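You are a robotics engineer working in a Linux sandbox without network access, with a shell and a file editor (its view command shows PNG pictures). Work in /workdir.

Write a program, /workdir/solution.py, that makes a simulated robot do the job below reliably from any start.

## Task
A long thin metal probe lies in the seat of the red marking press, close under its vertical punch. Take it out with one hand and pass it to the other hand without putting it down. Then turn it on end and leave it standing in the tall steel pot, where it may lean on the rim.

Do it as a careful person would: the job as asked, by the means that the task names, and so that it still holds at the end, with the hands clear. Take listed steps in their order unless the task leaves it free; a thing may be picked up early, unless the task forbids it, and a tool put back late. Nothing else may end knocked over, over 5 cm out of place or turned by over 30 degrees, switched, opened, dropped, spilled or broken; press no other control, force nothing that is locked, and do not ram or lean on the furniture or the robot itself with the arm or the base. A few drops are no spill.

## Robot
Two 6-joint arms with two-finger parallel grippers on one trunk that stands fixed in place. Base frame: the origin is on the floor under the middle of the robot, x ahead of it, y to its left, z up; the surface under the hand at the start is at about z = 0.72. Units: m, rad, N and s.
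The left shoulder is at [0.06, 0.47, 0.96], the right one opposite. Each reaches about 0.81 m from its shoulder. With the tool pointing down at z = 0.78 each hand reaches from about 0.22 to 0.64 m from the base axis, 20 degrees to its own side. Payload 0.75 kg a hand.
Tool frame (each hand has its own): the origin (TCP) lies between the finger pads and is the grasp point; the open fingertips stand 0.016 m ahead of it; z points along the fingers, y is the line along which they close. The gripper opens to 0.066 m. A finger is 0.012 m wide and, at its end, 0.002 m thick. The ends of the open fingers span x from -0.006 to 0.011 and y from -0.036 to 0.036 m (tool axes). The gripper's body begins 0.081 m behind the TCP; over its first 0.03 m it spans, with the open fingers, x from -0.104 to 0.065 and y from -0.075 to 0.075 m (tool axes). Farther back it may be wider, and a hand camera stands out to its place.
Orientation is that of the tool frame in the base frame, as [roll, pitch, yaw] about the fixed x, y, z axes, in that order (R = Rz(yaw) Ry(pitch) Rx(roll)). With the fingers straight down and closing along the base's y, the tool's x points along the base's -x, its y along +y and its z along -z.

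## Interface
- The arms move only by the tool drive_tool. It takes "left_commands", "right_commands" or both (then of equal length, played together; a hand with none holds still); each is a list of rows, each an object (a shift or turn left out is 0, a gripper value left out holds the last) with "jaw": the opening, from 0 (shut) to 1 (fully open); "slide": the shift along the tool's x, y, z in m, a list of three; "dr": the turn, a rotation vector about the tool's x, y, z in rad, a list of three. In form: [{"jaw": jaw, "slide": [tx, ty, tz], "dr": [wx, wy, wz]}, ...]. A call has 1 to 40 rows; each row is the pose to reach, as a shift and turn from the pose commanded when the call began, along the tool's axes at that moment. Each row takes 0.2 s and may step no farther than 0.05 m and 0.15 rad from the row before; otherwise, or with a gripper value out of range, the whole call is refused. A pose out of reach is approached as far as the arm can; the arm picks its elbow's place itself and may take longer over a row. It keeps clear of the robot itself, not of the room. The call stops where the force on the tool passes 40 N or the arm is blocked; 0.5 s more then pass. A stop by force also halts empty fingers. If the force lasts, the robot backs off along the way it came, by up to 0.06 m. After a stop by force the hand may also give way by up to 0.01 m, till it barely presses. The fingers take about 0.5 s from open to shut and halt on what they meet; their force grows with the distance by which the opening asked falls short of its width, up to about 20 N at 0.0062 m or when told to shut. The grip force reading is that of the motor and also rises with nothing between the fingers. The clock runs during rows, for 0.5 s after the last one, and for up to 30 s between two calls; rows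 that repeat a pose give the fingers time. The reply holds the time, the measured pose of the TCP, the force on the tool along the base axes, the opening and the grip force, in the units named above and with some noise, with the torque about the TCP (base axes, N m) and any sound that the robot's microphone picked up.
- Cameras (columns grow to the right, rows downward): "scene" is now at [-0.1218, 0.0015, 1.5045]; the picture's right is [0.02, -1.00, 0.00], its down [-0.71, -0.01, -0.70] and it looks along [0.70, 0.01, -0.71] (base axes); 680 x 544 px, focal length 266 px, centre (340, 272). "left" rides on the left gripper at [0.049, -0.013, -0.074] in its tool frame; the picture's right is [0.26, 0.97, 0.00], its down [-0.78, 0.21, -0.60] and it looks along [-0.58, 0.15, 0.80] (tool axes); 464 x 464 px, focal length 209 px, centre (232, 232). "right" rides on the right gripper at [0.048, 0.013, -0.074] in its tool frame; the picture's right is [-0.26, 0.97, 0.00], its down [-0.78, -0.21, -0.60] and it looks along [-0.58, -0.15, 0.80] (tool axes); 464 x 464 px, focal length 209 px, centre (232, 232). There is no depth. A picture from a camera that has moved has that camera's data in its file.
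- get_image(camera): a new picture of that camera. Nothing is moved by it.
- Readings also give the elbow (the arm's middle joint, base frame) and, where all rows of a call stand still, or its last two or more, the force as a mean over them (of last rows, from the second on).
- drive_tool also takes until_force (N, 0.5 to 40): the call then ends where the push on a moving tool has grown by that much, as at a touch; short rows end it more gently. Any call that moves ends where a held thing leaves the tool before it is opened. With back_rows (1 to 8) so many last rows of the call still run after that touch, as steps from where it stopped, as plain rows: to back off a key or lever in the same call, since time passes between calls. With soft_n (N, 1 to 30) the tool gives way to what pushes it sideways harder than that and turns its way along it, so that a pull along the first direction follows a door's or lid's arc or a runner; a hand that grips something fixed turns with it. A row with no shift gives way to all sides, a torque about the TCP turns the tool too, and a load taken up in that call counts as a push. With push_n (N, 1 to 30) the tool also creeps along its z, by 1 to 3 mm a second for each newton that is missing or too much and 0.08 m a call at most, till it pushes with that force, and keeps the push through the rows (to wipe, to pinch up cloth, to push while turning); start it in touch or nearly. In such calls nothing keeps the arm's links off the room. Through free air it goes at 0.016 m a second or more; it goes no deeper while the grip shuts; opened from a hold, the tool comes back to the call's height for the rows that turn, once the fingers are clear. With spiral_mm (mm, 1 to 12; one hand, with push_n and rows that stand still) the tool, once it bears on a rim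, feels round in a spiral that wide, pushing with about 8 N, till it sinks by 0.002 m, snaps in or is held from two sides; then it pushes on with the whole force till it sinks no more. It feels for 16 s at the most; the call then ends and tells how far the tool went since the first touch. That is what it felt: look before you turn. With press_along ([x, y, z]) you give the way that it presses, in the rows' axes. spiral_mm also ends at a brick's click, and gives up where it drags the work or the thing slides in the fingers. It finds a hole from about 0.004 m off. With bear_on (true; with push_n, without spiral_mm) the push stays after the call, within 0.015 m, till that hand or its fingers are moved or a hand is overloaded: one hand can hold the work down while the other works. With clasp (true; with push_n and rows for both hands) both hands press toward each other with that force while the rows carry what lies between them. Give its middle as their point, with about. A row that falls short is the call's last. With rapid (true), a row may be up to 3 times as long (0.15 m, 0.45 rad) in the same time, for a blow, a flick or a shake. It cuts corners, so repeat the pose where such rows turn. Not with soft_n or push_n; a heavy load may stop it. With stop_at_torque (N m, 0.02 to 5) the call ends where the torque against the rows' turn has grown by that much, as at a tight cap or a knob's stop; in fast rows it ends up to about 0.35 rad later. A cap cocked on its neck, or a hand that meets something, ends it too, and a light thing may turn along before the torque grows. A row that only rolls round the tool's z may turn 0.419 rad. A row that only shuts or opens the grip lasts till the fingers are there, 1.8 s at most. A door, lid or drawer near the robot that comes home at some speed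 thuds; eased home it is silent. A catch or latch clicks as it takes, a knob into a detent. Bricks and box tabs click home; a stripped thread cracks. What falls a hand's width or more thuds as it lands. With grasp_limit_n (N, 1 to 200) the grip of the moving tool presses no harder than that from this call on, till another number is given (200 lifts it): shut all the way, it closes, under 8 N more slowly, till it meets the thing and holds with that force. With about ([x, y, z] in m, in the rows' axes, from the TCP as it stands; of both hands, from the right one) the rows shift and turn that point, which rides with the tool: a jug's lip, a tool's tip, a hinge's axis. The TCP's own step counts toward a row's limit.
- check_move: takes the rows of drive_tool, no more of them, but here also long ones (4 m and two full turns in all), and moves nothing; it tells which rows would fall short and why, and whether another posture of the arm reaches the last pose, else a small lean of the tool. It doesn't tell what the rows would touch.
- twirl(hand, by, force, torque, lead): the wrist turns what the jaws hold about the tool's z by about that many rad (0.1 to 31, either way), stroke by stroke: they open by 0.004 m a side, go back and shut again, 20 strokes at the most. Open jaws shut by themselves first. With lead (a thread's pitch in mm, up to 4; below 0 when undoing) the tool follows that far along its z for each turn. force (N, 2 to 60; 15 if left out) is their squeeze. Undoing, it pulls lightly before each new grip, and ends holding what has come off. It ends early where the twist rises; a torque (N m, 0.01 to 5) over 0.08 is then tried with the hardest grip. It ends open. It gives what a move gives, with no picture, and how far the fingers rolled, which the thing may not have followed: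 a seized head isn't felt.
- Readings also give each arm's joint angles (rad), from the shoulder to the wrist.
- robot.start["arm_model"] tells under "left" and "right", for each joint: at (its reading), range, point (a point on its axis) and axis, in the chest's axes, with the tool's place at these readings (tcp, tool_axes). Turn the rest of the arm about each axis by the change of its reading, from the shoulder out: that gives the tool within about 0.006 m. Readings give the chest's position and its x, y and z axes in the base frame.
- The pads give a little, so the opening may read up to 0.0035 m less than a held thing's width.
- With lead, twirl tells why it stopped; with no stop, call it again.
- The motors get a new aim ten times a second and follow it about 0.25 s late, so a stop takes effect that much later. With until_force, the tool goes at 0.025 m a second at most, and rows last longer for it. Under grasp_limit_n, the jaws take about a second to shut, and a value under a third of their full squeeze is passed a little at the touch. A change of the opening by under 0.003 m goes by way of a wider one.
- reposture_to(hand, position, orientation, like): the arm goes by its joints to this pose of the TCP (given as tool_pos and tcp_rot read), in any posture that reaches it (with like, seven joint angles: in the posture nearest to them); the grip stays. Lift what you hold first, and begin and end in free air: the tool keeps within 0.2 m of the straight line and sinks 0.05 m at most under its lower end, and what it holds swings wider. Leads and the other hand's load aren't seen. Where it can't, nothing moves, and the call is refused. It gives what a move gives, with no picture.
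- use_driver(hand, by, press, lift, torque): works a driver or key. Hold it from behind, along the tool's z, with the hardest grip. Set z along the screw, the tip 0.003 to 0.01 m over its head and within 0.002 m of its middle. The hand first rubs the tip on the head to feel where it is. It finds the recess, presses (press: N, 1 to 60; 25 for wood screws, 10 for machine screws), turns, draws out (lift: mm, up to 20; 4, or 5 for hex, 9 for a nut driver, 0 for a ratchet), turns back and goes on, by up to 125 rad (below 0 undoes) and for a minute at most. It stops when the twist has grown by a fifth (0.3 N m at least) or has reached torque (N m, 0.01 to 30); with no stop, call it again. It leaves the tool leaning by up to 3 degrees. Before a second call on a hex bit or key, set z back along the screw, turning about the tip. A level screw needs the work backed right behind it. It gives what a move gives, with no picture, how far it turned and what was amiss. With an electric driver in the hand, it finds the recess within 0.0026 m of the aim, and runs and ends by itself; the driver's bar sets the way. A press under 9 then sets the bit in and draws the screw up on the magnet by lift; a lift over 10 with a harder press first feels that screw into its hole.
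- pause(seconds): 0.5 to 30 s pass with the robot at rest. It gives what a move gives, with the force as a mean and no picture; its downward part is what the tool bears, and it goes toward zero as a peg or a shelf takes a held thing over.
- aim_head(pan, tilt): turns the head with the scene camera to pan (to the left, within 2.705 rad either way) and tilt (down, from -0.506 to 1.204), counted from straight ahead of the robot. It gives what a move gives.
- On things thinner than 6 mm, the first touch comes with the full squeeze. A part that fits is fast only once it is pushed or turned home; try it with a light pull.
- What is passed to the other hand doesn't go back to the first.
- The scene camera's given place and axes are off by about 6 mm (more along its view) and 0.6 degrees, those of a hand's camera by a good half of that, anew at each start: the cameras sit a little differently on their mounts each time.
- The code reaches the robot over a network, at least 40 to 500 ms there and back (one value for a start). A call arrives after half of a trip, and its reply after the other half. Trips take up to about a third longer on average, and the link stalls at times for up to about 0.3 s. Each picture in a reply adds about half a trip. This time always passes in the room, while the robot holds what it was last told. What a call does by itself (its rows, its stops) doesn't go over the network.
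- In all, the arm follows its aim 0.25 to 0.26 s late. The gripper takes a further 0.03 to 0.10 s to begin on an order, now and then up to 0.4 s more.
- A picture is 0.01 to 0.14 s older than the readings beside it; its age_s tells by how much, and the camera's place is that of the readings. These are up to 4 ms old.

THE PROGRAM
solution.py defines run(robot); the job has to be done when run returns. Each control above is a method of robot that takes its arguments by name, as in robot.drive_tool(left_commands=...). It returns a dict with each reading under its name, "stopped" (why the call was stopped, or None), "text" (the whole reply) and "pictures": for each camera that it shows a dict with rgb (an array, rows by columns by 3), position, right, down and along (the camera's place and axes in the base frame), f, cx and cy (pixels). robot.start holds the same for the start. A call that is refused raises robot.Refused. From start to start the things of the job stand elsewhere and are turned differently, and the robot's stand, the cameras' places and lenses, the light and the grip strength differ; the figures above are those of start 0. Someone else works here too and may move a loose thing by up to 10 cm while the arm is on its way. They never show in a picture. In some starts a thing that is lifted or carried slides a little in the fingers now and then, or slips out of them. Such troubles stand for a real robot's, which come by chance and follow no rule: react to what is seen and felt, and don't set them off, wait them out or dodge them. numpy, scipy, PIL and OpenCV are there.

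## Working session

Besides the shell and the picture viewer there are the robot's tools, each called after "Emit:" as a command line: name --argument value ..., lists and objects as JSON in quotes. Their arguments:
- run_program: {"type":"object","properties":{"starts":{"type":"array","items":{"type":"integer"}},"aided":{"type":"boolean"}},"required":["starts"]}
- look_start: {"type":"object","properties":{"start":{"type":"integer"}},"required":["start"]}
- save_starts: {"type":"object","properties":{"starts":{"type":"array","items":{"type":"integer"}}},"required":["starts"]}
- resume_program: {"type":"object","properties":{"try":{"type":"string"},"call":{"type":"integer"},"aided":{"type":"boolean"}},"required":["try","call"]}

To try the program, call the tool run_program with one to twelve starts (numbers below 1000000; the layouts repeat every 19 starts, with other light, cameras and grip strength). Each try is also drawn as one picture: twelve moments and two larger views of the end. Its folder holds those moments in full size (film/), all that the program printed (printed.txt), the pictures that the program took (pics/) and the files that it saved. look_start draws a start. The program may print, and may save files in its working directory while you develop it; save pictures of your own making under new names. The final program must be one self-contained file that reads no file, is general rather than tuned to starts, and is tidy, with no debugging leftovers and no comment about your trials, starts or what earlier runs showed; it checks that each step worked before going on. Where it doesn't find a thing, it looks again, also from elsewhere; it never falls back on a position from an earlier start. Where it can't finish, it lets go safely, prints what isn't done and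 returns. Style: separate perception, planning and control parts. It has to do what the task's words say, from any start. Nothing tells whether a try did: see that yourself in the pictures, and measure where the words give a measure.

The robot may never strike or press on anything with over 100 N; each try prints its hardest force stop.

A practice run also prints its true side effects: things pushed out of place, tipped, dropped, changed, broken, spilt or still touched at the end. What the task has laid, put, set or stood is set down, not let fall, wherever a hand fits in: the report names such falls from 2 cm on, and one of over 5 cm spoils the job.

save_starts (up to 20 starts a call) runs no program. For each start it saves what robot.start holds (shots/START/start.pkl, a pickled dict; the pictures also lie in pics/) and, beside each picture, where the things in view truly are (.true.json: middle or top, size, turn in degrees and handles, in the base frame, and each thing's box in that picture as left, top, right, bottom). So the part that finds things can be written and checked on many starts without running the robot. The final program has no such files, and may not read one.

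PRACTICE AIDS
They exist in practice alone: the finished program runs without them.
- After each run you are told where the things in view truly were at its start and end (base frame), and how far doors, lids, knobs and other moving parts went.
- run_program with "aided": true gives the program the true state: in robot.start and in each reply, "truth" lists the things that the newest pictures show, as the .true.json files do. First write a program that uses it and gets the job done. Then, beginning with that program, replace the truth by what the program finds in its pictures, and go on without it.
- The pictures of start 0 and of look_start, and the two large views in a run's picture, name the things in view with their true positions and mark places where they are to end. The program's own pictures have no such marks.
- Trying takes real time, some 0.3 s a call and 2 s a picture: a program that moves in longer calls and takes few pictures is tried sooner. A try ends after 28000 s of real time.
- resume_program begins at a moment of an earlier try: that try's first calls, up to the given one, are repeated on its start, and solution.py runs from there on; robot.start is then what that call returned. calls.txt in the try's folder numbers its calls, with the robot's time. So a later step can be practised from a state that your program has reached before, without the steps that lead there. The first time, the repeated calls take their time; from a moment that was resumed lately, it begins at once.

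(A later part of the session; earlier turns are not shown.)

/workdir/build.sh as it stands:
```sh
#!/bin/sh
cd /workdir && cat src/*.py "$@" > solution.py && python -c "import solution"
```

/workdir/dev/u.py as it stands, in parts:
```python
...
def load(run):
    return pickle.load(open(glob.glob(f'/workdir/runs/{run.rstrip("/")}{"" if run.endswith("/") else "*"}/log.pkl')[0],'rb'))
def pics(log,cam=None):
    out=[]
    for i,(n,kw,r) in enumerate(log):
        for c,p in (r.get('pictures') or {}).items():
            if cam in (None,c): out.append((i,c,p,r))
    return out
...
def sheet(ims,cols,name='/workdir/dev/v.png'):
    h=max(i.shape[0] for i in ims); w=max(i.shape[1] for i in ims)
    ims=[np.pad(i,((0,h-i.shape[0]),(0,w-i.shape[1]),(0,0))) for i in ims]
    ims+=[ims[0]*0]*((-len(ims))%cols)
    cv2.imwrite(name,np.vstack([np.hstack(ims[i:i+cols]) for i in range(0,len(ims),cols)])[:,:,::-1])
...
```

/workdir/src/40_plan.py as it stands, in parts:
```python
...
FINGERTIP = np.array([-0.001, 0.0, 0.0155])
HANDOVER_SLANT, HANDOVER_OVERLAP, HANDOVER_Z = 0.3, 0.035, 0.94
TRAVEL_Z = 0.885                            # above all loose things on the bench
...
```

```bash
cd /workdir && cat src/60_job.py dev/logger.py dev/u.py dev/d.py
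```

```text
class Job:
    """The steps of the job, each checked, and what to do when one of them goes wrong."""

    HEAD_AIMS = [(0.0, 0.85), (-0.35, 0.75), (0.35, 0.75)]

    def __init__(self, robot):
        start, hands = robot.start, ("left", "right")
        self.link = Link(robot)
        self.kinematics = {hand: Kinematics(start, hand) for hand in hands}
        mounts = {hand: inverse(read_pose(start, hand)) @ View(hand, start["pictures"][hand]).pose for hand in hands}
        self.calibration = Calibration(self.kinematics, mounts)
        self.left, self.right = (Arm(self.link, hand, self.calibration) for hand in hands)
        self.pot = None
        self.scene_error = np.zeros(3)      # where the left camera sees the pot, less where the head sees it
        self.surveyed = self.taken = self.passed = self.done = False

    @property
    def press(self):
        return self.calibration.press

    def run(self):
        for _ in range(8):
            try:
                self.advance()
                return
            except Setback as setback:
                print(f"Setback: {setback}.")
                self.step_back()
        self.give_up()

    def advance(self):
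        if not self.surveyed:
            self.survey()
        if not self.passed:
            if self.right.hold is None and not self.take_out():
                self.pick_up(self.right)
            self.hand_over()
        if self.left.hold is None and not self.probe_stands():
            self.pick_up(self.left)
        if self.left.hold is not None:
            self.put_in_pot()
            if not self.probe_stands():
                raise Setback("the probe is not seen standing in the pot")
        self.done = True
        self.rest(self.left)
        print("Done: the probe was passed from the right hand to the left and stands in the pot.")

    # ---- Moving and looking

    def travel(self, arm, T):
        arm.reach(T)
        arm.swing(*plan_route(arm.kinematics, arm.pose, T, arm.hold, self.press, self.pot))

    def rest(self, arm):
        if arm.hold is None and np.abs(arm.true_joints - arm.reach(rest_pose(arm.kinematics))).max() > 0.1:
            self.travel(arm, rest_pose(arm.kinematics))

    def scene(self):
        view = View("scene", self.link.picture("scene"))
        view.pose = self.calibration.camera_pose(view)
        return view

    def scenes(self):
        """Pictures of the head's camera, turned another way for each."""
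        for pan, tilt in self.HEAD_AIMS:
            self.link.call("aim_head", pan=pan, tilt=tilt)
            yield self.scene()

    def looks_at(self, arm, target, distance, swerves, tilts):
        """Pictures of a hand that points at the target from several sides."""
        for swerve in swerves:
            T = pointing_pose(arm.kinematics, target, distance, swerve, tilts, self.press, self.pot)
            if T is not None:
                self.travel(arm, T)
                yield arm.look()

    def sight_press(self, view):
        fit = fit_press(view, self.press)
        if fit is not None:
            self.calibration.add(view, *fit)
            view.pose = self.calibration.camera_pose(view)
        return fit is not None

    def find_pot_from_head(self):
        for view in self.scenes():
            pot = find_pot(view, np.array([0.55, 0.0]), 0.6) if self.pot is None else find_pot(view, self.pot, 0.15)
            if pot is not None:
                return pot + self.scene_error
        raise Setback("the pot is not found")

    # ---- The steps

    def survey(self):
        """Find the press and the pot, and learn from their pictures where the hands truly are."""
        for arm in self.left, self.right:
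            arm.swing(rest_pose(arm.kinematics, arm.joints[0]), rest_pose(arm.kinematics))
        for view in self.scenes():
            press = search_press(view)
            if press is not None:
                self.calibration.set_press(press)
                if self.sight_press(view):
                    break
        else:
            raise Setback("the press is not found")
        self.pot = None
        self.pot = self.find_pot_from_head()
        self.calibrate(self.left)
        self.rest(self.left)
        self.calibrate(self.right)
        self.surveyed = True

    def calibrate(self, arm):
        views = []
        for T in press_viewpoints(arm.hand, arm.kinematics, self.calibration.mount(arm.hand), self.press):
            self.travel(arm, T)
            views.append(arm.look())
        self.calibration.measure_mount(arm.hand, views)
        sighted = 0
        for view in views:
            view.pose = self.calibration.camera_pose(view)
            sighted += self.sight_press(view)
        if arm is self.right and not sighted:
            raise Setback("the right hand does not see the press")

    def take_out(self):
        """Take the probe from the seat by its right end; False if it does not lie there."""
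        def probe(end):
            return apply(self.press, [(0, end, 0), (0, end + PROBE_LENGTH, 0)])

        arm, end = self.right, -PROBE_LENGTH / 2
        grasp = plan_take_out(arm.kinematics, probe(end))
        self.travel(arm, backed(pinch_pose(probe(end), *grasp), 0.10, 0.08))
        self.sight_press(arm.look())
        for back, rise in (0.08, 0.02), (0.05, 0.04):
            arm.glide(backed(pinch_pose(probe(-PROBE_LENGTH / 2), *grasp), back, rise))
            view = arm.look()
            self.sight_press(view)
            end = find_seated_probe(view, self.press)
            if end is not None:
                break
        else:
            arm.glide(backed(arm.pose, 0.05, 0.08))
            return False
        end = min(end, -0.095) if end < -0.09 else end
        T = pinch_pose(probe(min(end, -0.095)), *grasp)
        arm.open(0.03)
        arm.glide(backed(T, 0.03))
        arm.settle(backed(T, 0.03), tolerance=0.004)
        arm.glide(T, step=0.008)
        arm.settle(T)
        arm.shut_on(probe(end))
        self.taken = True
        lifted, (back, left) = shifted(T, UP * 0.017), self.press[:3, :2].T
        arm.glide(lifted, step=0.006)
        arm.settle(lifted, arm.hold.mean(0), 0.005)
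        arm.glide(shifted(lifted, -0.05 * back - 0.015 * left), step=0.01)
        arm.glide(shifted(lifted, -0.14 * back - 0.015 * left + 0.14 * UP), step=0.025)
        return True

    def hand_over(self):
        left, right = self.left, self.right
        probe, roll = self.offer()
        T = pinch_pose(probe, HANDOVER_OVERLAP, HANDOVER_SLANT, roll)
        left.glide(pinch_pose(probe, -0.02, HANDOVER_SLANT, roll), T)
        probe = apply(right.pose, right.hold)[::-1]
        left.settle(pinch_pose(probe, HANDOVER_OVERLAP, HANDOVER_SLANT, roll))
        left.shut_on(apply(right.pose, right.hold)[::-1])
        right.open()
        self.passed = True
        right.glide(backed(right.pose, 0.07, 0.01))
        self.rest(right)
        self.check_hold(left.look())

    def offer(self):
        """Hold the probe out and measure it with the left camera: its ends, and the left hand's roll."""
        left, right = self.left, self.right
        for rolls in (0.5, -0.3), (0.7, -0.1), (0.2, -0.6), (0.5, -0.3):
            self.travel(right, plan_offer(self.kinematics, right.hold, self.press, self.pot))
            views = []
            for roll in rolls:
                self.travel(left, pinch_pose(apply(right.pose, right.hold)[::-1], -0.05, HANDOVER_SLANT, roll))
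                views.append(left.look())
            expected = apply(right.pose, right.hold)
            probe = find_held_probe(views, expected)
            if probe is not None:
                right.hold = apply(inverse(right.pose), probe)
                if np.linalg.norm(probe[1] - expected[1]) < 0.03:
                    return probe[::-1], rolls[-1]
            left.glide(backed(left.pose, 0.04))
        raise Setback("the left hand does not see the probe")

    def check_hold(self, view):
        """Follow the probe if it has turned in the left hand's fingers."""
        arm = self.left
        probe = find_own_probe(view, apply(arm.pose, arm.hold), apply(arm.pose, pinch_point(arm.hold)))
        if probe is not None:
            arm.hold = apply(inverse(arm.pose), probe)

    def track_pot(self, reach):
        """Look for the pot with the left camera, else from the head, and tell how far it has moved."""
        view, before = self.left.look(), self.pot
        pot = find_pot(view, self.pot, reach)
        self.pot = self.find_pot_from_head() if pot is None else pot
        return view, np.linalg.norm(self.pot - before)

    def put_in_pot(self):
        arm = self.left
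        self.pot = self.find_pot_from_head()
        plan = plan_insertion(arm.kinematics, arm.hold, self.pot)
        self.travel(arm, plan.arrival)
        for _ in range(6):
            arm.glide(plan.beside)
            view, moved = self.track_pot(0.13)
            self.check_hold(view)
            if moved > 0.03:
                arm.glide(plan.arrival)
                plan = plan_insertion(arm.kinematics, arm.hold, self.pot)
                self.travel(arm, plan.arrival)
                continue
            plan = Insertion(arm.hold, self.pot, plan.heading, plan.sense)
            arm.glide(plan.above)
            arm.settle(plan.above, arm.hold[1], 0.004)
            if self.track_pot(0.13)[1] < 0.012:
                break
            plan = Insertion(arm.hold, self.pot, plan.heading, plan.sense)
        else:
            raise Setback("the pot does not stay in place")
        plan = Insertion(arm.hold, self.pot, plan.heading, plan.sense)
        arm.glide(*plan.descent, step=0.01)
        arm.glide(plan.standing, step=0.005)
        arm.open()
        arm.glide(backed(arm.pose, 0.04), plan.away)

    def probe_stands(self):
        self.rest(self.right)
        views = list(self.looks_at(self.left, self.pot + UP * 0.02, 0.2, (-0.9, 0.9), (0.7, 0.9, 1.1, 0.5)))
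        return True

    def pick_up(self, arm):
        """Find the probe where it has fallen and take it by one end with the fingertips."""
        probe = self.find_fallen(arm)
        plan = plan_pick_up(arm.kinematics, probe, self.press, self.pot)
        if plan is None:
            raise Setback(f"the {arm.hand} hand cannot get at the probe")
        probe, T = plan
        self.travel(arm, backed(T, 0.03, 0.17))
        arm.open(0.028)
        arm.glide(shifted(T, UP * 0.06), shifted(T, UP * 0.012))
        arm.settle(shifted(T, UP * 0.012), FINGERTIP, 0.003)
        arm.bear_down()
        arm.shut_on(probe + UP * (arm.pose[2, 3] - T[2, 3] + 0.0015))
        self.taken = True
        arm.glide(shifted(arm.pose, UP * 0.04), backed(T, 0.0, 0.19), step=0.012)

    def find_fallen(self, arm):
        def overviews():
            yield self.scene(), middle, 0.45
            for share in 0.0, 1.0:
                spot = middle + (share - 0.5) * 0.6 * (self.pot - self.press[:3, 3]) * (1, 1, 0)
                for view in self.looks_at(arm, spot, 0.3, [0.0], (0.1, 0.4, 0.7)):
                    yield view, spot, 0.3

        self.rest(self.left)
        self.rest(self.right)
        middle = np.r_[(apply(self.press, (-0.1, 0, 0)) + self.pot)[:2] / 2, BENCH_Z]
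        for overview in overviews():
            for guess in search_lying_probe(*overview):
                views = list(self.looks_at(arm, guess.mean(0), 0.22, (-0.9, 0.9), (0.35, 0.55, 0.75)))
                probe = find_lying_probe(views, guess) if len(views) == 2 else None
                if probe is not None:
                    return probe
        raise Setback("the probe is not found")

    # ---- When things go wrong

    def step_back(self):
        """Draw the hands back from whatever they are at."""
        for arm in self.left, self.right:
            try:
                if arm.hold is None:
                    if arm.opening < 0.02:
                        arm.open(0.03)
                    if arm.pose[2, 3] < 1.0:
                        arm.glide(backed(arm.pose, 0.07, 0.03))
                    arm.open()
                elif arm is self.left:
                    arm.glide(shifted(arm.pose, UP * max(0.0, TRAVEL_Z - apply(arm.pose, arm.hold)[1, 2])))
            except Setback as setback:
                print(f"Setback: {setback}.")

    def give_up(self):
        print("Not done.")


def run(robot):
    Job(robot).run()


# ---- development only
import pickle as _pickle
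_run = run
class _Logged:
    def __init__(s, robot):
        s._r = robot; s.start = robot.start; s.Refused = robot.Refused; s.log = [('start', {}, robot.start)]
    def __getattr__(s, name):
        f = getattr(s._r, name)
        def call(**kw):
            r = f(**kw); s.log.append((name, kw, r))
            if r.get('stopped'): print('   [stopped]', len(s.log)-1, r.get('time'), r['stopped'])
            return r
        return call
def run(robot):
    L = _Logged(robot)
    try:
        _run(L)
    finally:
        _pickle.dump(L.log, open('log.pkl', 'wb'))
import pickle,numpy as np,cv2,glob,json
def load(run):
    return pickle.load(open(glob.glob(f'/workdir/runs/{run.rstrip("/")}{"" if run.endswith("/") else "*"}/log.pkl')[0],'rb'))
def pics(log,cam=None):
    out=[]
    for i,(n,kw,r) in enumerate(log):
        for c,p in (r.get('pictures') or {}).items():
            if cam in (None,c): out.append((i,c,p,r))
    return out
def proj(p,X):
    X=np.atleast_2d(X)-p['position']
    z=X@p['along']
    return np.stack([p['cx']+p['f']*(X@p['right'])/z,p['cy']+p['f']*(X@p['down'])/z],-1)
def sheet(ims,cols,name='/workdir/dev/v.png'):
    h=max(i.shape[0] for i in ims); w=max(i.shape[1] for i in ims)
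    ims=[np.pad(i,((0,h-i.shape[0]),(0,w-i.shape[1]),(0,0))) for i in ims]
    ims+=[ims[0]*0]*((-len(ims))%cols)
    cv2.imwrite(name,np.vstack([np.hstack(ims[i:i+cols]) for i in range(0,len(ims),cols)])[:,:,::-1])
def zoom(im,c,r,k,gamma=1.0):
    x,y=int(c[0]),int(c[1]); im=np.pad(im,((r,r),(r,r),(0,0)))
    s=cv2.resize(im[y:y+2*r,x:x+2*r],None,fx=k,fy=k,interpolation=cv2.INTER_CUBIC)
    return (255*(s/255.)**gamma).astype(np.uint8)
# replays the calibration on a logged run and returns its views
import sys,pickle,os
exec(''.join(open('/workdir/src/'+f).read() for f in sorted(os.listdir('/workdir/src')) if f[:2] in ('00','10','20','30','40')))
from u import *
np.set_printoptions(linewidth=220,suppress=True,precision=3)
def replay(run):
    L=load(run+'/'); st=L[0][2]
    K={h:Kinematics(st,h) for h in('left','right')}
    M={h:inverse(read_pose(st,h))@View(h,st['pictures'][h]).pose for h in K}
    C=Calibration(K,M); V=[]; last=st
    for i,(n,kw,r) in enumerate(L[1:],1):
        if 'left_tool_pos' in r: last=r
        for c,p in (r.get('pictures') or {}).items():
            v=View(c,p,None if c=='scene' else np.array(last[c+'_joint angles'])[Kinematics.JOINTS],c=='scene' or last[c+'_grip_width']>0.06); v.i=i; v.last=last; v.truth={t['name']:t for t in r.get('truth',[])}; V.append(v)
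    f=f'/workdir/runs/{run}/cal.pkl'
    if os.path.exists(f): C.values=pickle.load(open(f,'rb'))
    else:
        C.set_press(search_press(V[0]))
        for h,s in (('right',V[1:4]),('left',V[4:7])):
            sh=camera_shift(s,M[h])
            if sh is not None: C.shifts[h]=sh
        for v in V[:8]:
            v.pose=C.camera_pose(v); r=fit_press(v,C.press)
            if r: C.add(v,*r)
        pickle.dump(C.values,open(f,'wb'))
    for v in V:
        v.pose=C.camera_pose(v); v.tool={h:C.corrected(h,np.array(v.last[h+'_joint angles'])[Kinematics.JOINTS],read_pose(v.last,h)) for h in K}
    return C,V
RUNS=['005_start0']+[f'006_start{s}' for s in (1,2,3,4,5,7,9,15)]
```

```bash
cd /workdir && sed -i 's/HANDOVER_SLANT, HANDOVER_OVERLAP, HANDOVER_Z = 0.3, 0.035, 0.94/HANDOVER_SLANT, HANDOVER_OVERLAP, HANDOVER_Z = 0.3, 0.035, 0.97/' src/40_plan.py && cat dev/t16.py && ./build.sh dev/logger.py && cd dev && python t16.py | tail -22
```

```text
from d import *
# offline check of the plans on all layouts
for k in range(19):
    st=pickle.load(open(f'/workdir/shots/{k}/start.pkl','rb')); tr={t['name']:t for t in json.load(open(f'/workdir/shots/{k}/pics/000_scene.true.json'))['things']}
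    for c in ('left','right'): tr.update({t['name']:t for t in json.load(open(f'/workdir/shots/{k}/pics/000_{c}.true.json'))['things']})
    K={h:Kinematics(st,h) for h in('left','right')}; M={h:inverse(read_pose(st,h))@View(h,st['pictures'][h]).pose for h in K}
    W=press_pose(*tr['metal probe']['centre'],np.radians(tr['metal probe']['yaw']+90)); pot=np.array(tr['steel pot']['centre'])+UP*0.055
    out=[]; cur={}
    def go(h,T,hold=None):
        r=plan_route(K[h],cur[h],T,hold,W,pot); qs=[K[h].solve(x) for x in [cur[h]]+r]; P=[K[h].forward(q) for a,b in zip(qs,qs[1:]) for q in K[h].path(a,b)]
        sh=HAND_POINTS if hold is None else np.vstack([HAND_POINTS,hold])
        out.append(f'{h[0]}{len(r)}/{clearance(P,hold,W,pot)*100:.0f}/{min(apply(x,sh)[:,2].min() for x in P)*100:.0f}'); cur[h]=T
    for h in K:
        q=K[h].solve(read_pose(st,h)); qs=[q,K[h].solve(rest_pose(K[h],q[0])),K[h].solve(rest_pose(K[h]))]
        out.append(f'{clearance([K[h].forward(q) for a,b in zip(qs,qs[1:]) for q in K[h].path(a,b)],None,W,pot)*100:.0f}'); cur[h]=rest_pose(K[h])
    for h in K:
        for T in press_viewpoints(h,K[h],M[h],W): go(h,T)
    go('left',rest_pose(K['left']))
    pr=apply(W,[[0,-.0995,0],[0,.0995,0]]); g=plan_take_out(K['right'],pr); T=pinch_pose(pr,*g); go('right',backed(T,.1,.08)); hold=hold_of(T,pr)
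    cur['right']=shifted(T,-0.14*W[:3,0]-0.015*W[:3,1]+0.157*UP); out.append(f'e{K["right"].ease([T,cur["right"]]):.2f}')
    O=plan_offer(K,hold,W,pot); go('right',O,hold); pr=apply(O,hold)[::-1]; go('left',pinch_pose(pr,-.05,.3,.5)); go('left',pinch_pose(pr,-.05,.3,-.3))
    cur['left']=pinch_pose(pr,.035,.3,-.3); hold=hold_of(cur['left'],pr); cur['right']=backed(O,.07,.01); go('right',rest_pose(K['right']))
    I=plan_insertion(K['left'],hold,pot); go('left',I.arrival,hold); out.append(f'h{np.degrees(I.heading):.0f},{I.sense},e{K["left"].ease([I.arrival,I.beside,I.above,I.standing,I.away]):.2f}'); cur['left']=I.away
    for sw in (-.9,.9):
        T=pointing_pose(K['left'],pot+UP*.02,.2,sw,(0.7,0.9,1.1,0.5),W,pot)
        if T is None: out.append('None')
        else: go('left',T)
    go('left',rest_pose(K['left']))
    print(k,*out)
print(rest_pose(K['left'])[:3,3],rest_pose(K['right'])[:3,3])
0 26 11 l1/20/102 l1/18/101 l1/18/101 r1/6/95 r1/4/93 l1/18/101 r1/3/89 e0.16 r1/7/90 l1/12/87 l1/11/88 r1/9/101 l1/6/89 h90,1,e0.68 l1/15/97 l1/12/94 l1/17/99
1 21 19 l1/21/103 l1/28/102 l1/24/101 r1/7/95 r1/4/93 l1/21/102 r3/3/90 e0.15 r1/4/91 l1/4/87 l1/5/88 r1/8/102 l3/9/88 h210,1,e0.65 l1/12/94 l1/13/94 l1/17/99
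2 19 13 l1/20/103 l1/19/101 l1/18/101 r1/6/95 r1/4/93 l1/19/102 r1/4/88 e0.17 r1/9/89 l1/10/87 l1/10/88 r1/13/102 l1/6/89 h75,1,e0.71 l1/15/98 l1/12/94 l1/17/99
3 36 36 l1/29/103 l1/27/101 l1/22/101 r1/6/95 r1/5/93 l1/22/102 r1/6/89 e0.04 r1/4/91 l1/13/87 l1/12/88 r1/7/100 l3/8/90 h165,1,e0.39 l1/12/94 l1/9/89 l1/17/96
4 21 14 l1/21/103 l1/23/102 l1/20/102 r1/7/95 r1/5/93 l1/20/102 r2/3/90 e0.15 r2/5/91 l1/7/87 l1/7/88 r1/6/99 l1/6/89 h75,1,e0.67 l1/15/97 l1/13/94 l1/17/99
5 22 19 l1/21/103 l1/28/102 l1/24/101 r1/7/95 r1/4/93 l1/21/102 r3/3/90 e0.15 r1/3/91 l1/4/87 l1/5/88 r1/7/102 l3/8/88 h210,1,e0.63 l1/12/94 l1/13/94 l1/17/99
6 37 36 l1/29/103 l1/27/101 l1/22/101 r1/6/95 r1/5/93 l1/22/102 r1/6/89 e0.04 r1/4/91 l1/12/87 l1/11/88 r1/7/100 l3/8/90 h165,1,e0.43 l1/14/97 l1/12/95 l1/18/99
7 22 14 l1/21/103 l1/24/102 l1/21/101 r1/7/95 r1/4/93 l1/21/102 r3/3/90 e0.20 r1/4/91 l1/5/87 l1/5/88 r1/8/100 l1/6/89 h75,1,e0.66 l1/15/97 l1/13/94 l1/16/99
8 23 35 l1/20/103 l1/22/101 l1/20/101 r1/6/95 r1/4/93 l1/19/102 r1/4/88 e0.17 r1/9/89 l1/5/87 l1/5/88 r1/12/102 l1/6/89 h90,1,e0.74 l1/15/97 l1/12/94 l1/17/99
9 25 29 l1/21/103 l1/22/102 l1/20/101 r1/7/95 r1/4/93 l1/20/102 r3/3/90 e0.16 r1/8/90 l1/6/87 l1/6/88 r1/13/103 l1/7/89 h75,1,e0.69 l1/15/98 l1/13/94 l1/17/99
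10 26 36 l1/21/102 l1/24/101 l1/22/101 r1/6/95 r1/4/93 l1/20/101 r1/3/89 e0.16 r1/7/90 l1/7/87 l1/5/88 r1/9/101 l1/7/89 h90,1,e0.63 l1/15/98 l1/13/94 l1/17/99
11 28 21 l1/20/103 l1/19/102 l1/19/101 r1/7/95 r1/4/93 l1/19/102 r3/3/90 e0.16 r1/7/91 l1/11/87 l1/11/88 r1/12/103 l1/6/89 h75,1,e0.71 l1/15/98 l1/12/94 l1/17/99
12 23 12 l1/20/103 l1/19/101 l1/18/101 r1/6/95 r1/4/93 l1/19/102 r2/5/90 e0.24 r1/4/91 l1/13/87 l1/12/88 r1/8/101 l1/7/89 h75,1,e0.67 l1/15/98 l1/12/94 l1/17/99
13 20 35 l1/20/103 l1/21/101 l1/20/101 r1/6/95 r1/4/93 l1/20/102 r1/4/88 e0.17 r1/9/89 l1/5/87 l1/5/88 r1/13/102 l1/6/89 h90,1,e0.64 l1/15/97 l1/13/94 l1/17/99
14 19 26 l1/20/103 l1/18/101 l1/18/101 r1/6/95 r1/4/93 l1/19/102 r1/4/88 e0.17 r1/10/89 l1/12/87 l1/12/88 r1/14/102 l1/7/89 h75,1,e0.73 l1/15/98 l1/12/94 l1/17/99
15 20 12 l1/20/102 l1/20/101 l1/21/101 r1/6/95 r1/4/93 l1/22/101 r1/3/89 e0.16 r1/8/90 l1/9/87 l1/8/88 r1/11/99 l1/7/89 h75,1,e0.65 l1/15/97 l1/13/94 l1/17/99
16 19 29 l1/20/103 l1/20/102 l1/19/102 r1/7/95 r1/4/93 l1/19/102 r3/3/90 e0.16 r1/7/90 l1/11/87 l1/11/88 r1/12/103 l1/6/89 h75,1,e0.72 l1/15/98 l1/12/94 l1/17/99
17 21 35 l1/20/103 l1/20/101 l1/20/101 r1/6/95 r1/4/93 l1/20/102 r1/4/88 e0.17 r1/9/89 l1/10/87 l1/9/88 r1/15/102 l1/6/89 h75,1,e0.71 l1/15/98 l1/13/94 l1/17/99
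18 22 14 l1/20/102 l1/22/101 l1/21/101 r1/6/95 r1/4/93 l1/21/101 r1/3/89 e0.16 r1/8/90 l1/5/87 l1/5/88 r1/13/101 l1/6/89 h75,1,e0.61 l1/15/98 l1/13/94 l1/17/99
[0.292 0.555 1.048] [ 0.292 -0.555  1.048]
```

Emit:
run_program --starts '[0,3,5]' --aided true

```text
start 0: the program ran to its end; ended at 123 s after 63 calls; force stops 0; side effects: none; picture: runs/007_start0/film.png
truly, at the start (base frame, m): metal probe middle [0.63, -0.185, 0.762], turned -90.0 degrees; steel pot middle [0.477, 0.102, 0.775], turned -72.0 degrees; press lever middle [0.634, -0.219, 1.01], turned to -0.0 degrees (shut 0.0, open 85.0); press ram middle [0.63, -0.185, 0.892], slid to -0.0 (shut 0.0, open 0.038); lid middle [0.665, 0.018, 0.863], turned -90.0 degrees; oil bottle middle [0.665, 0.018, 0.794], turned -90.0 degrees
truly, at the end (base frame, m): metal probe middle [0.48, 0.122, 0.816], turned -86.0 degrees; steel pot middle [0.477, 0.102, 0.775], turned -72.0 degrees; spanner middle [0.335, 0.675, 0.725], turned -90.0 degrees; chip brush middle [0.483, 0.51, 0.727], turned -84.0 degrees; oilstone middle [0.56, 0.55, 0.731], turned -95.0 degrees
truly, parts that move: press lever turns from 0 (shut) to 85 (open) degrees: -0 at the start, -0 to -0 on the way, -0 at the end; press ram slides from 0 (shut) to 38 (open) mm: -0 at the start, -0 to -0 on the way, -0 at the end; left bench drawer slides from 0 (shut) to 340 (open) mm: 0 at the start, 0 to 0 on the way, 0 at the end; spindle speed dial turns from 0 (shut) to 120 (open) degrees: 60 at the start, 60 to 60 on the way, 60 at the end; emergency stop slides from 0 (shut) to 8 (open) mm: 0 at the start, 0 to 0 on the way, 0 at the end; probe feed button slides from 0 (shut) to 4 (open) mm: -0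 at the start, -0 to -0 on the way, -0 at the end; clamp valve turns from 0 (shut) to 60 (open) degrees: 0 at the start, 0 to 0 on the way, 0 at the end; spindle stop button slides from 0 (shut) to 4 (open) mm: -0 at the start, -0 to -0 on the way, -0 at the end
Done: the probe was passed from the right hand to the left and stands in the pot.

start 3: the program ran to its end; ended at 139 s after 107 calls; force stops 0; side effects: blank is still touched; picture: runs/007_start3/film.png
truly, at the start (base frame, m): metal probe middle [0.668, -0.223, 0.762], turned -135.0 degrees; steel pot middle [0.709, 0.216, 0.775], turned -74.0 degrees
truly, at the end (base frame, m): metal probe middle [0.511, -0.011, 0.961], turned -91.0 degrees; steel pot middle [0.709, 0.216, 0.775], turned -74.0 degrees; press ram middle [0.668, -0.223, 0.892], slid to -0.0 (shut 0.0, open 0.038); press lever middle [0.647, -0.25, 1.01], turned to -0.0 degrees (shut 0.0, open 85.0); right bench drawer middle [0.597, 0.127, 0.603], slid to 0.0 (shut 0.0, open 0.34); lid middle [0.88, 0.004, 0.863], turned -135.0 degrees; oil bottle middle [0.88, 0.004, 0.794], turned -135.0 degrees
truly, parts that move: press lever turns from 0 (shut) to 85 (open) degrees: -0 at the start, -0 to -0 on the way, -0 at the end; press ram slides from 0 (shut) to 38 (open) mm: -0 at the start, -0 to -0 on the way, -0 at the end; air supply valve turns from 0 (shut) to 90 (open) degrees: 90 at the start, 90 to 90 on the way, 90 at the end; pressure knob turns from 0 (shut) to 180 (open) degrees: 90 at the start, 90 to 90 on the way, 90 at the end; clamp valve turns from 0 (shut) to 60 (open) degrees: 0 at the start, 0 to 0 on the way, 0 at the end; probe feed button slides from 0 (shut) to 4 (open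) mm: -0 at the start, -0 to -0 on the way, -0 at the end; right bench drawer slides from 0 (shut) to 340 (open) mm: 0 at the start, 0 to 0 on the way, 0 at the end
Setback: the pot is not found.
Setback: the pot is not found.
Setback: the pot is not found.
Setback: the pot is not found.
Setback: the pot is not found.
Setback: the pot is not found.
Setback: the pot is not found.
Setback: the pot is not found.
Not done.

start 5: the program ran to its end; ended at 158 s after 71 calls; force stops 0; side effects: none; picture: runs/007_start5/film.png
truly, at the start (base frame, m): metal probe middle [0.63, -0.385, 0.762], turned -90.0 degrees; steel pot middle [0.406, 0.303, 0.775], turned 177.0 degrees; chip brush middle [0.483, 0.31, 0.727], turned -84.0 degrees; lid middle [0.665, 0.092, 0.863], turned -90.0 degrees; press ram middle [0.63, -0.385, 0.892], slid to -0.0 (shut 0.0, open 0.038); oil bottle middle [0.665, 0.092, 0.794], turned -90.0 degrees; press lever middle [0.634, -0.419, 1.01], turned to -0.0 degrees (shut 0.0, open 85.0); oilstone middle [0.56, 0.35, 0.731], turned -95.0 degrees; collet middle [0.65, 0.162, 0.738], turned -90.0 degrees; left bench drawer middle [0.332, 0.277, 0.603], slid to 0.0 (shut 0.0, open 0.34); spanner middle [0.335, 0.475, 0.725], turned -90.0 degrees; collet middle [0.65, 0.269, 0.741], turned -90.0 degrees
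truly, at the end (base frame, m): metal probe middle [0.391, 0.291, 0.816], turned 33.0 degrees; steel pot middle [0.406, 0.303, 0.775], turned 177.0 degrees; steel cup middle [0.285, 0.675, 0.745], turned -90.0 degrees; spanner middle [0.335, 0.475, 0.725], turned -90.0 degrees; press lever middle [0.634, -0.419, 1.01], turned to -0.0 degrees (shut 0.0, open 85.0); press ram middle [0.63, -0.385, 0.892], slid to -0.0 (shut 0.0, open 0.038); probe rest middle [0.595, 0.62, 0.736], turned -90.0 degrees
truly, parts that move: press ram slides from 0 (shut) to 38 (open) mm: -0 at the start, -0 to -0 on the way, -0 at the end; press lever turns from 0 (shut) to 85 (open) degrees: -0 at the start, -0 to -0 on the way, -0 at the end; left bench drawer slides from 0 (shut) to 340 (open) mm: 0 at the start, 0 to 0 on the way, 0 at the end; spindle start button slides from 0 (shut) to 4 (open) mm: -0 at the start, -0 to -0 on the way, -0 at the end; spindle stop button slides from 0 (shut) to 4 (open) mm: -0 at the start, -0 to -0 on the way, -0 at the end; emergency stop slides from 0 (shut) to 8 (open) mm: 0 at the start, 0 to 0 on the way, 0 at the end; spindle speed dial turns from 0 (shut) to 120 (open) degrees: 60 at the start, 60 to 60 on the way, 60 at the end; probe feed button slides from 0 (shut) to 4 (open) mm: -0 at the start, -0 to -0 on the way, -0 at the end
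Done: the probe was passed from the right hand to the left and stands in the pot.
```

View /workdir/runs/007_start3/film.png

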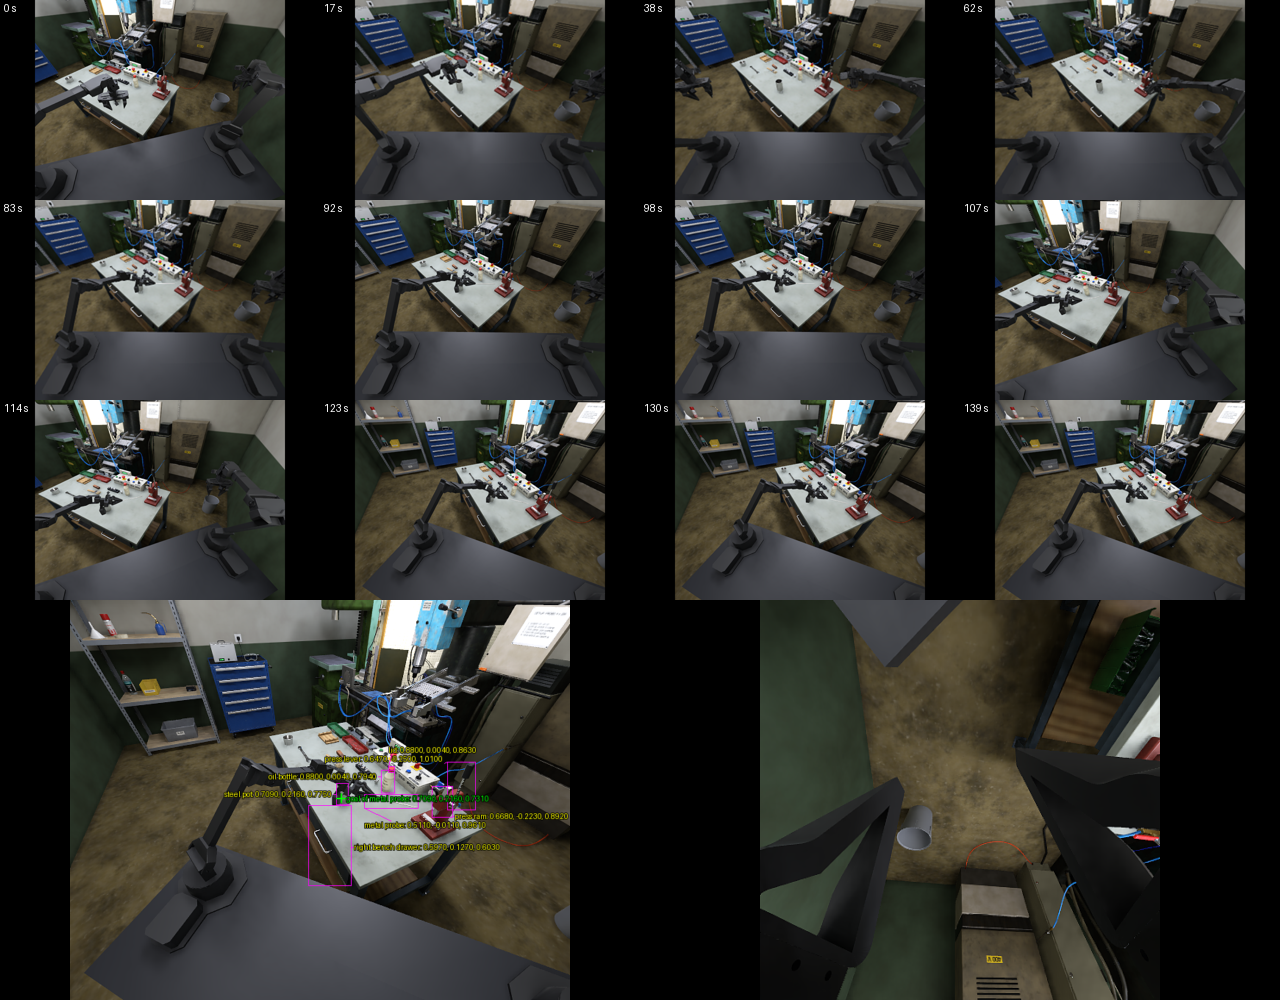

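```bash
cd /workdir/dev && cat > t20.py <<'E'
from u import *
import sys
L=load(sys.argv[1]+'/')
P=pics(L)[3:]
print([(i,c) for i,c,p,r in P])
sel=[p for p in P if p[1]=='scene'][:6]
sheet([p['rgb'] for i,c,p,r in sel],3)
E
python t20.py 007_start3
```

```text
[(5, 'scene'), (7, 'scene'), (10, 'left'), (12, 'left'), (14, 'left'), (18, 'right'), (20, 'right'), (23, 'right'), (25, 'right'), (35, 'left'), (37, 'left'), (43, 'left'), (45, 'scene'), (47, 'scene'), (49, 'scene'), (53, 'scene'), (55, 'scene'), (57, 'scene'), (61, 'scene'), (63, 'scene'), (65, 'scene'), (69, 'scene'), (71, 'scene'), (73, 'scene'), (77, 'scene'), (79, 'scene'), (81, 'scene'), (85, 'scene'), (87, 'scene'), (89, 'scene'), (93, 'scene'), (95, 'scene'), (97, 'scene'), (101, 'scene'), (103, 'scene'), (105, 'scene')]
```

View /workdir/dev/v.png

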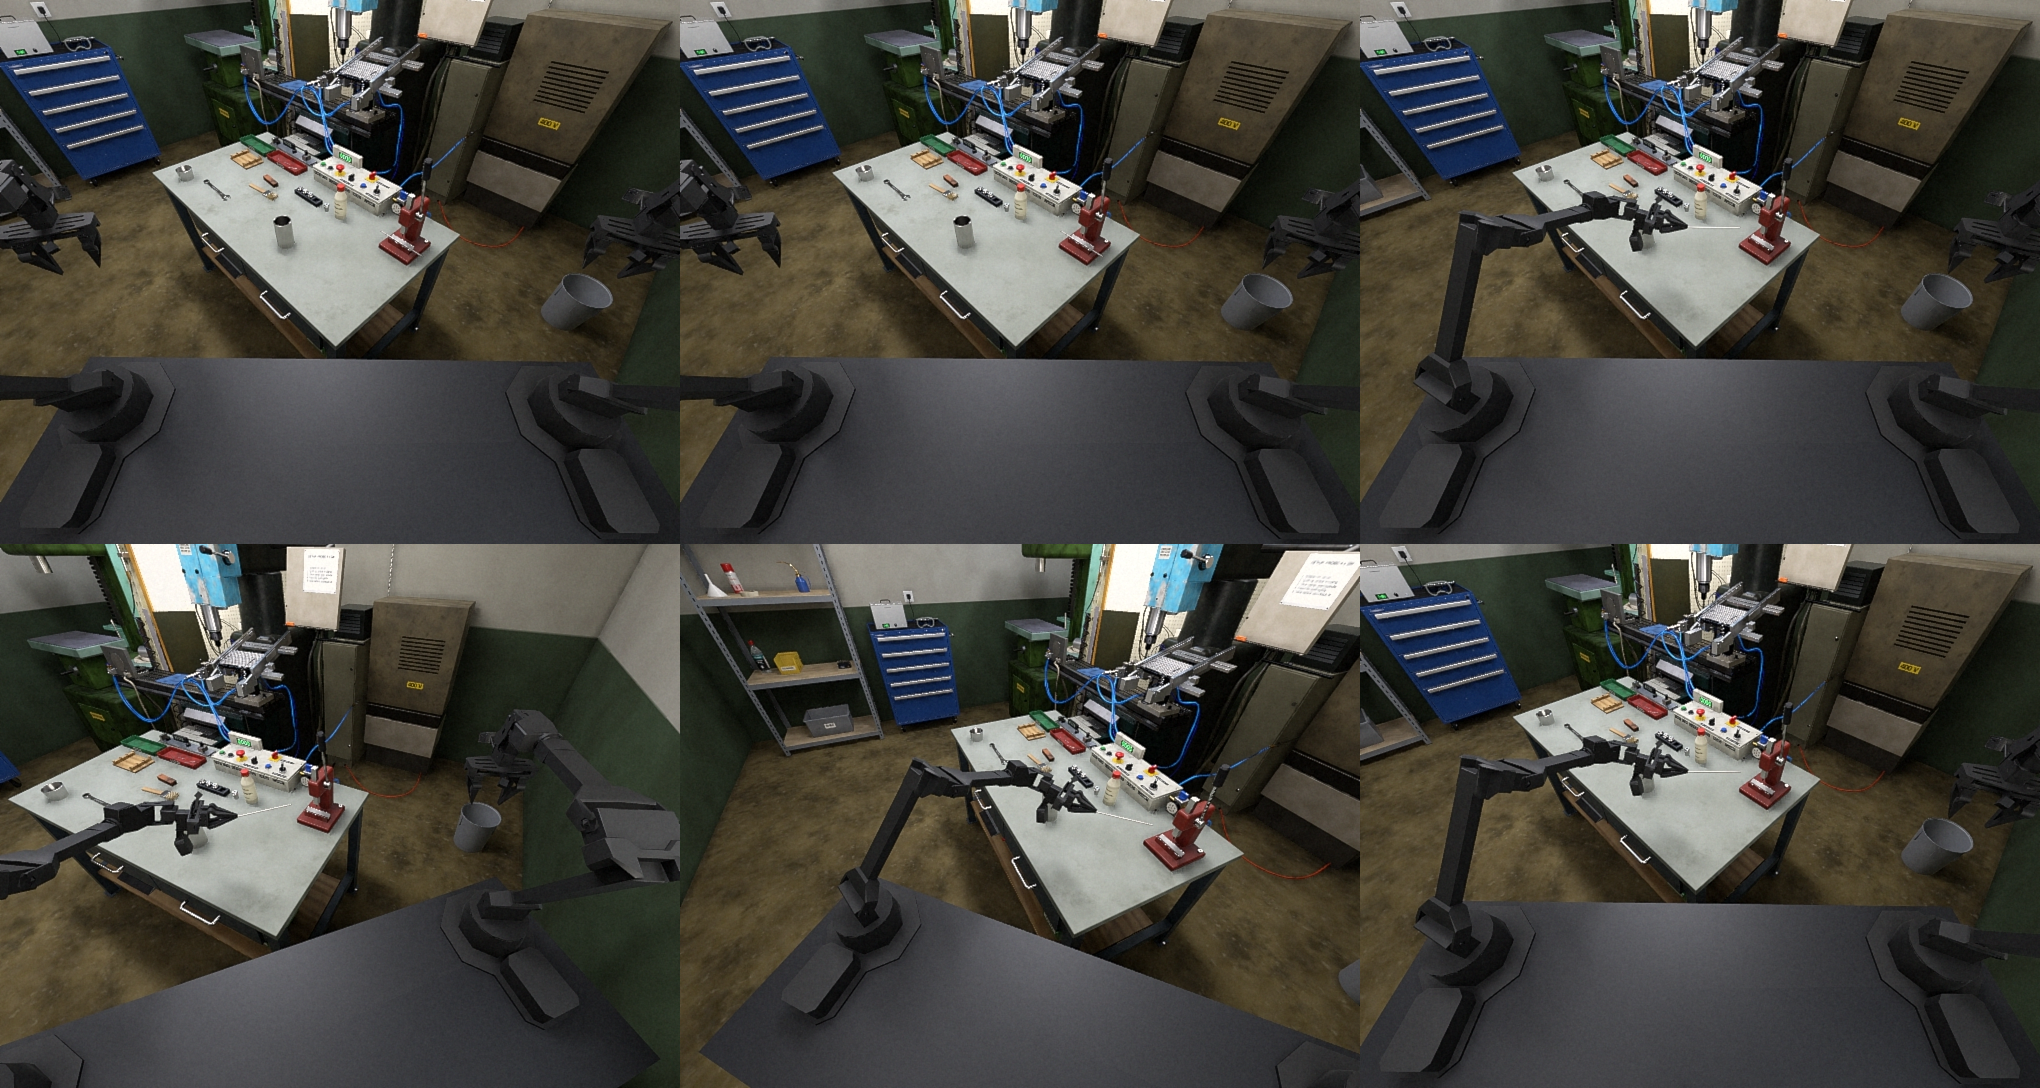

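```bash
cd /workdir/dev && cat > t20.py <<'E'
from u import *
import sys
L=load(sys.argv[1]+'/')
P=pics(L)[3:]
print([(i,c) for i,c,p,r in P])
a=int(sys.argv[2]); b=int(sys.argv[3]) if len(sys.argv)>3 else 999
sel=[p for p in P if p[1]!='scene' and a<=p[0]<=b][:12]
sheet([cv2.putText(p['rgb'].copy(),f'{i} {c}',(5,20),0,0.6,(255,255,0),2) for i,c,p,r in sel],4)
E
python t20.py 007_start5 30; cat ../runs/007_start5/calls.txt | cut -c1-110 | awk 'NR%1==0' | head -80
```

```text
[(6, 'scene'), (8, 'scene'), (11, 'left'), (13, 'left'), (15, 'left'), (19, 'right'), (21, 'right'), (24, 'right'), (26, 'right'), (40, 'left'), (42, 'left'), (46, 'left'), (48, 'left'), (54, 'left'), (56, 'scene'), (60, 'left'), (62, 'left'), (68, 'left'), (70, 'left')]
1 4.8 s drive_tool
2 6.1 s drive_tool
3 11.0 s drive_tool
4 12.3 s drive_tool
5 13.8 s aim_head
6 14.2 s get_image
7 16.6 s aim_head
8 17.0 s get_image
9 22.6 s drive_tool
10 25.3 s drive_tool
11 25.9 s get_image
12 29.2 s drive_tool
13 29.6 s get_image
14 32.7 s drive_tool
15 33.1 s get_image
16 38.8 s drive_tool
17 40.0 s drive_tool
18 43.1 s drive_tool
19 43.5 s get_image
20 47.8 s drive_tool
21 48.2 s get_image
22 53.9 s drive_tool
23 57.2 s drive_tool
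24 57.6 s get_image
25 60.2 s drive_tool
26 60.6 s get_image
27 62.6 s drive_tool
28 64.7 s drive_tool
29 66.6 s drive_tool
30 67.8 s drive_tool
31 69.1 s drive_tool
32 70.5 s drive_tool
33 71.7 s drive_tool
34 73.4 s drive_tool
35 75.3 s drive_tool
36 77.4 s drive_tool
37 79.9 s drive_tool
38 84.6 s drive_tool
39 89.3 s drive_tool
40 89.8 s get_image
41 92.7 s drive_tool
42 93.0 s get_image
43 95.0 s drive_tool
44 96.6 s drive_tool
45 99.7 s drive_tool
46 100.0 s get_image
47 103.0 s drive_tool
48 103.4 s get_image
49 105.9 s drive_tool
50 107.8 s drive_tool
51 109.5 s drive_tool
52 111.8 s drive_tool
53 116.7 s drive_tool
54 117.0 s get_image
55 118.7 s aim_head
56 119.0 s get_image
57 124.3 s drive_tool
58 127.8 s drive_tool
59 129.6 s drive_tool
60 130.0 s get_image
61 132.2 s drive_tool
62 132.5 s get_image
63 136.5 s drive_tool
64 138.4 s drive_tool
65 140.1 s drive_tool
66 142.8 s drive_tool
67 147.7 s drive_tool
68 148.0 s get_image
69 153.0 s drive_tool
70 153.3 s get_image
71 157.7 s drive_tool
```

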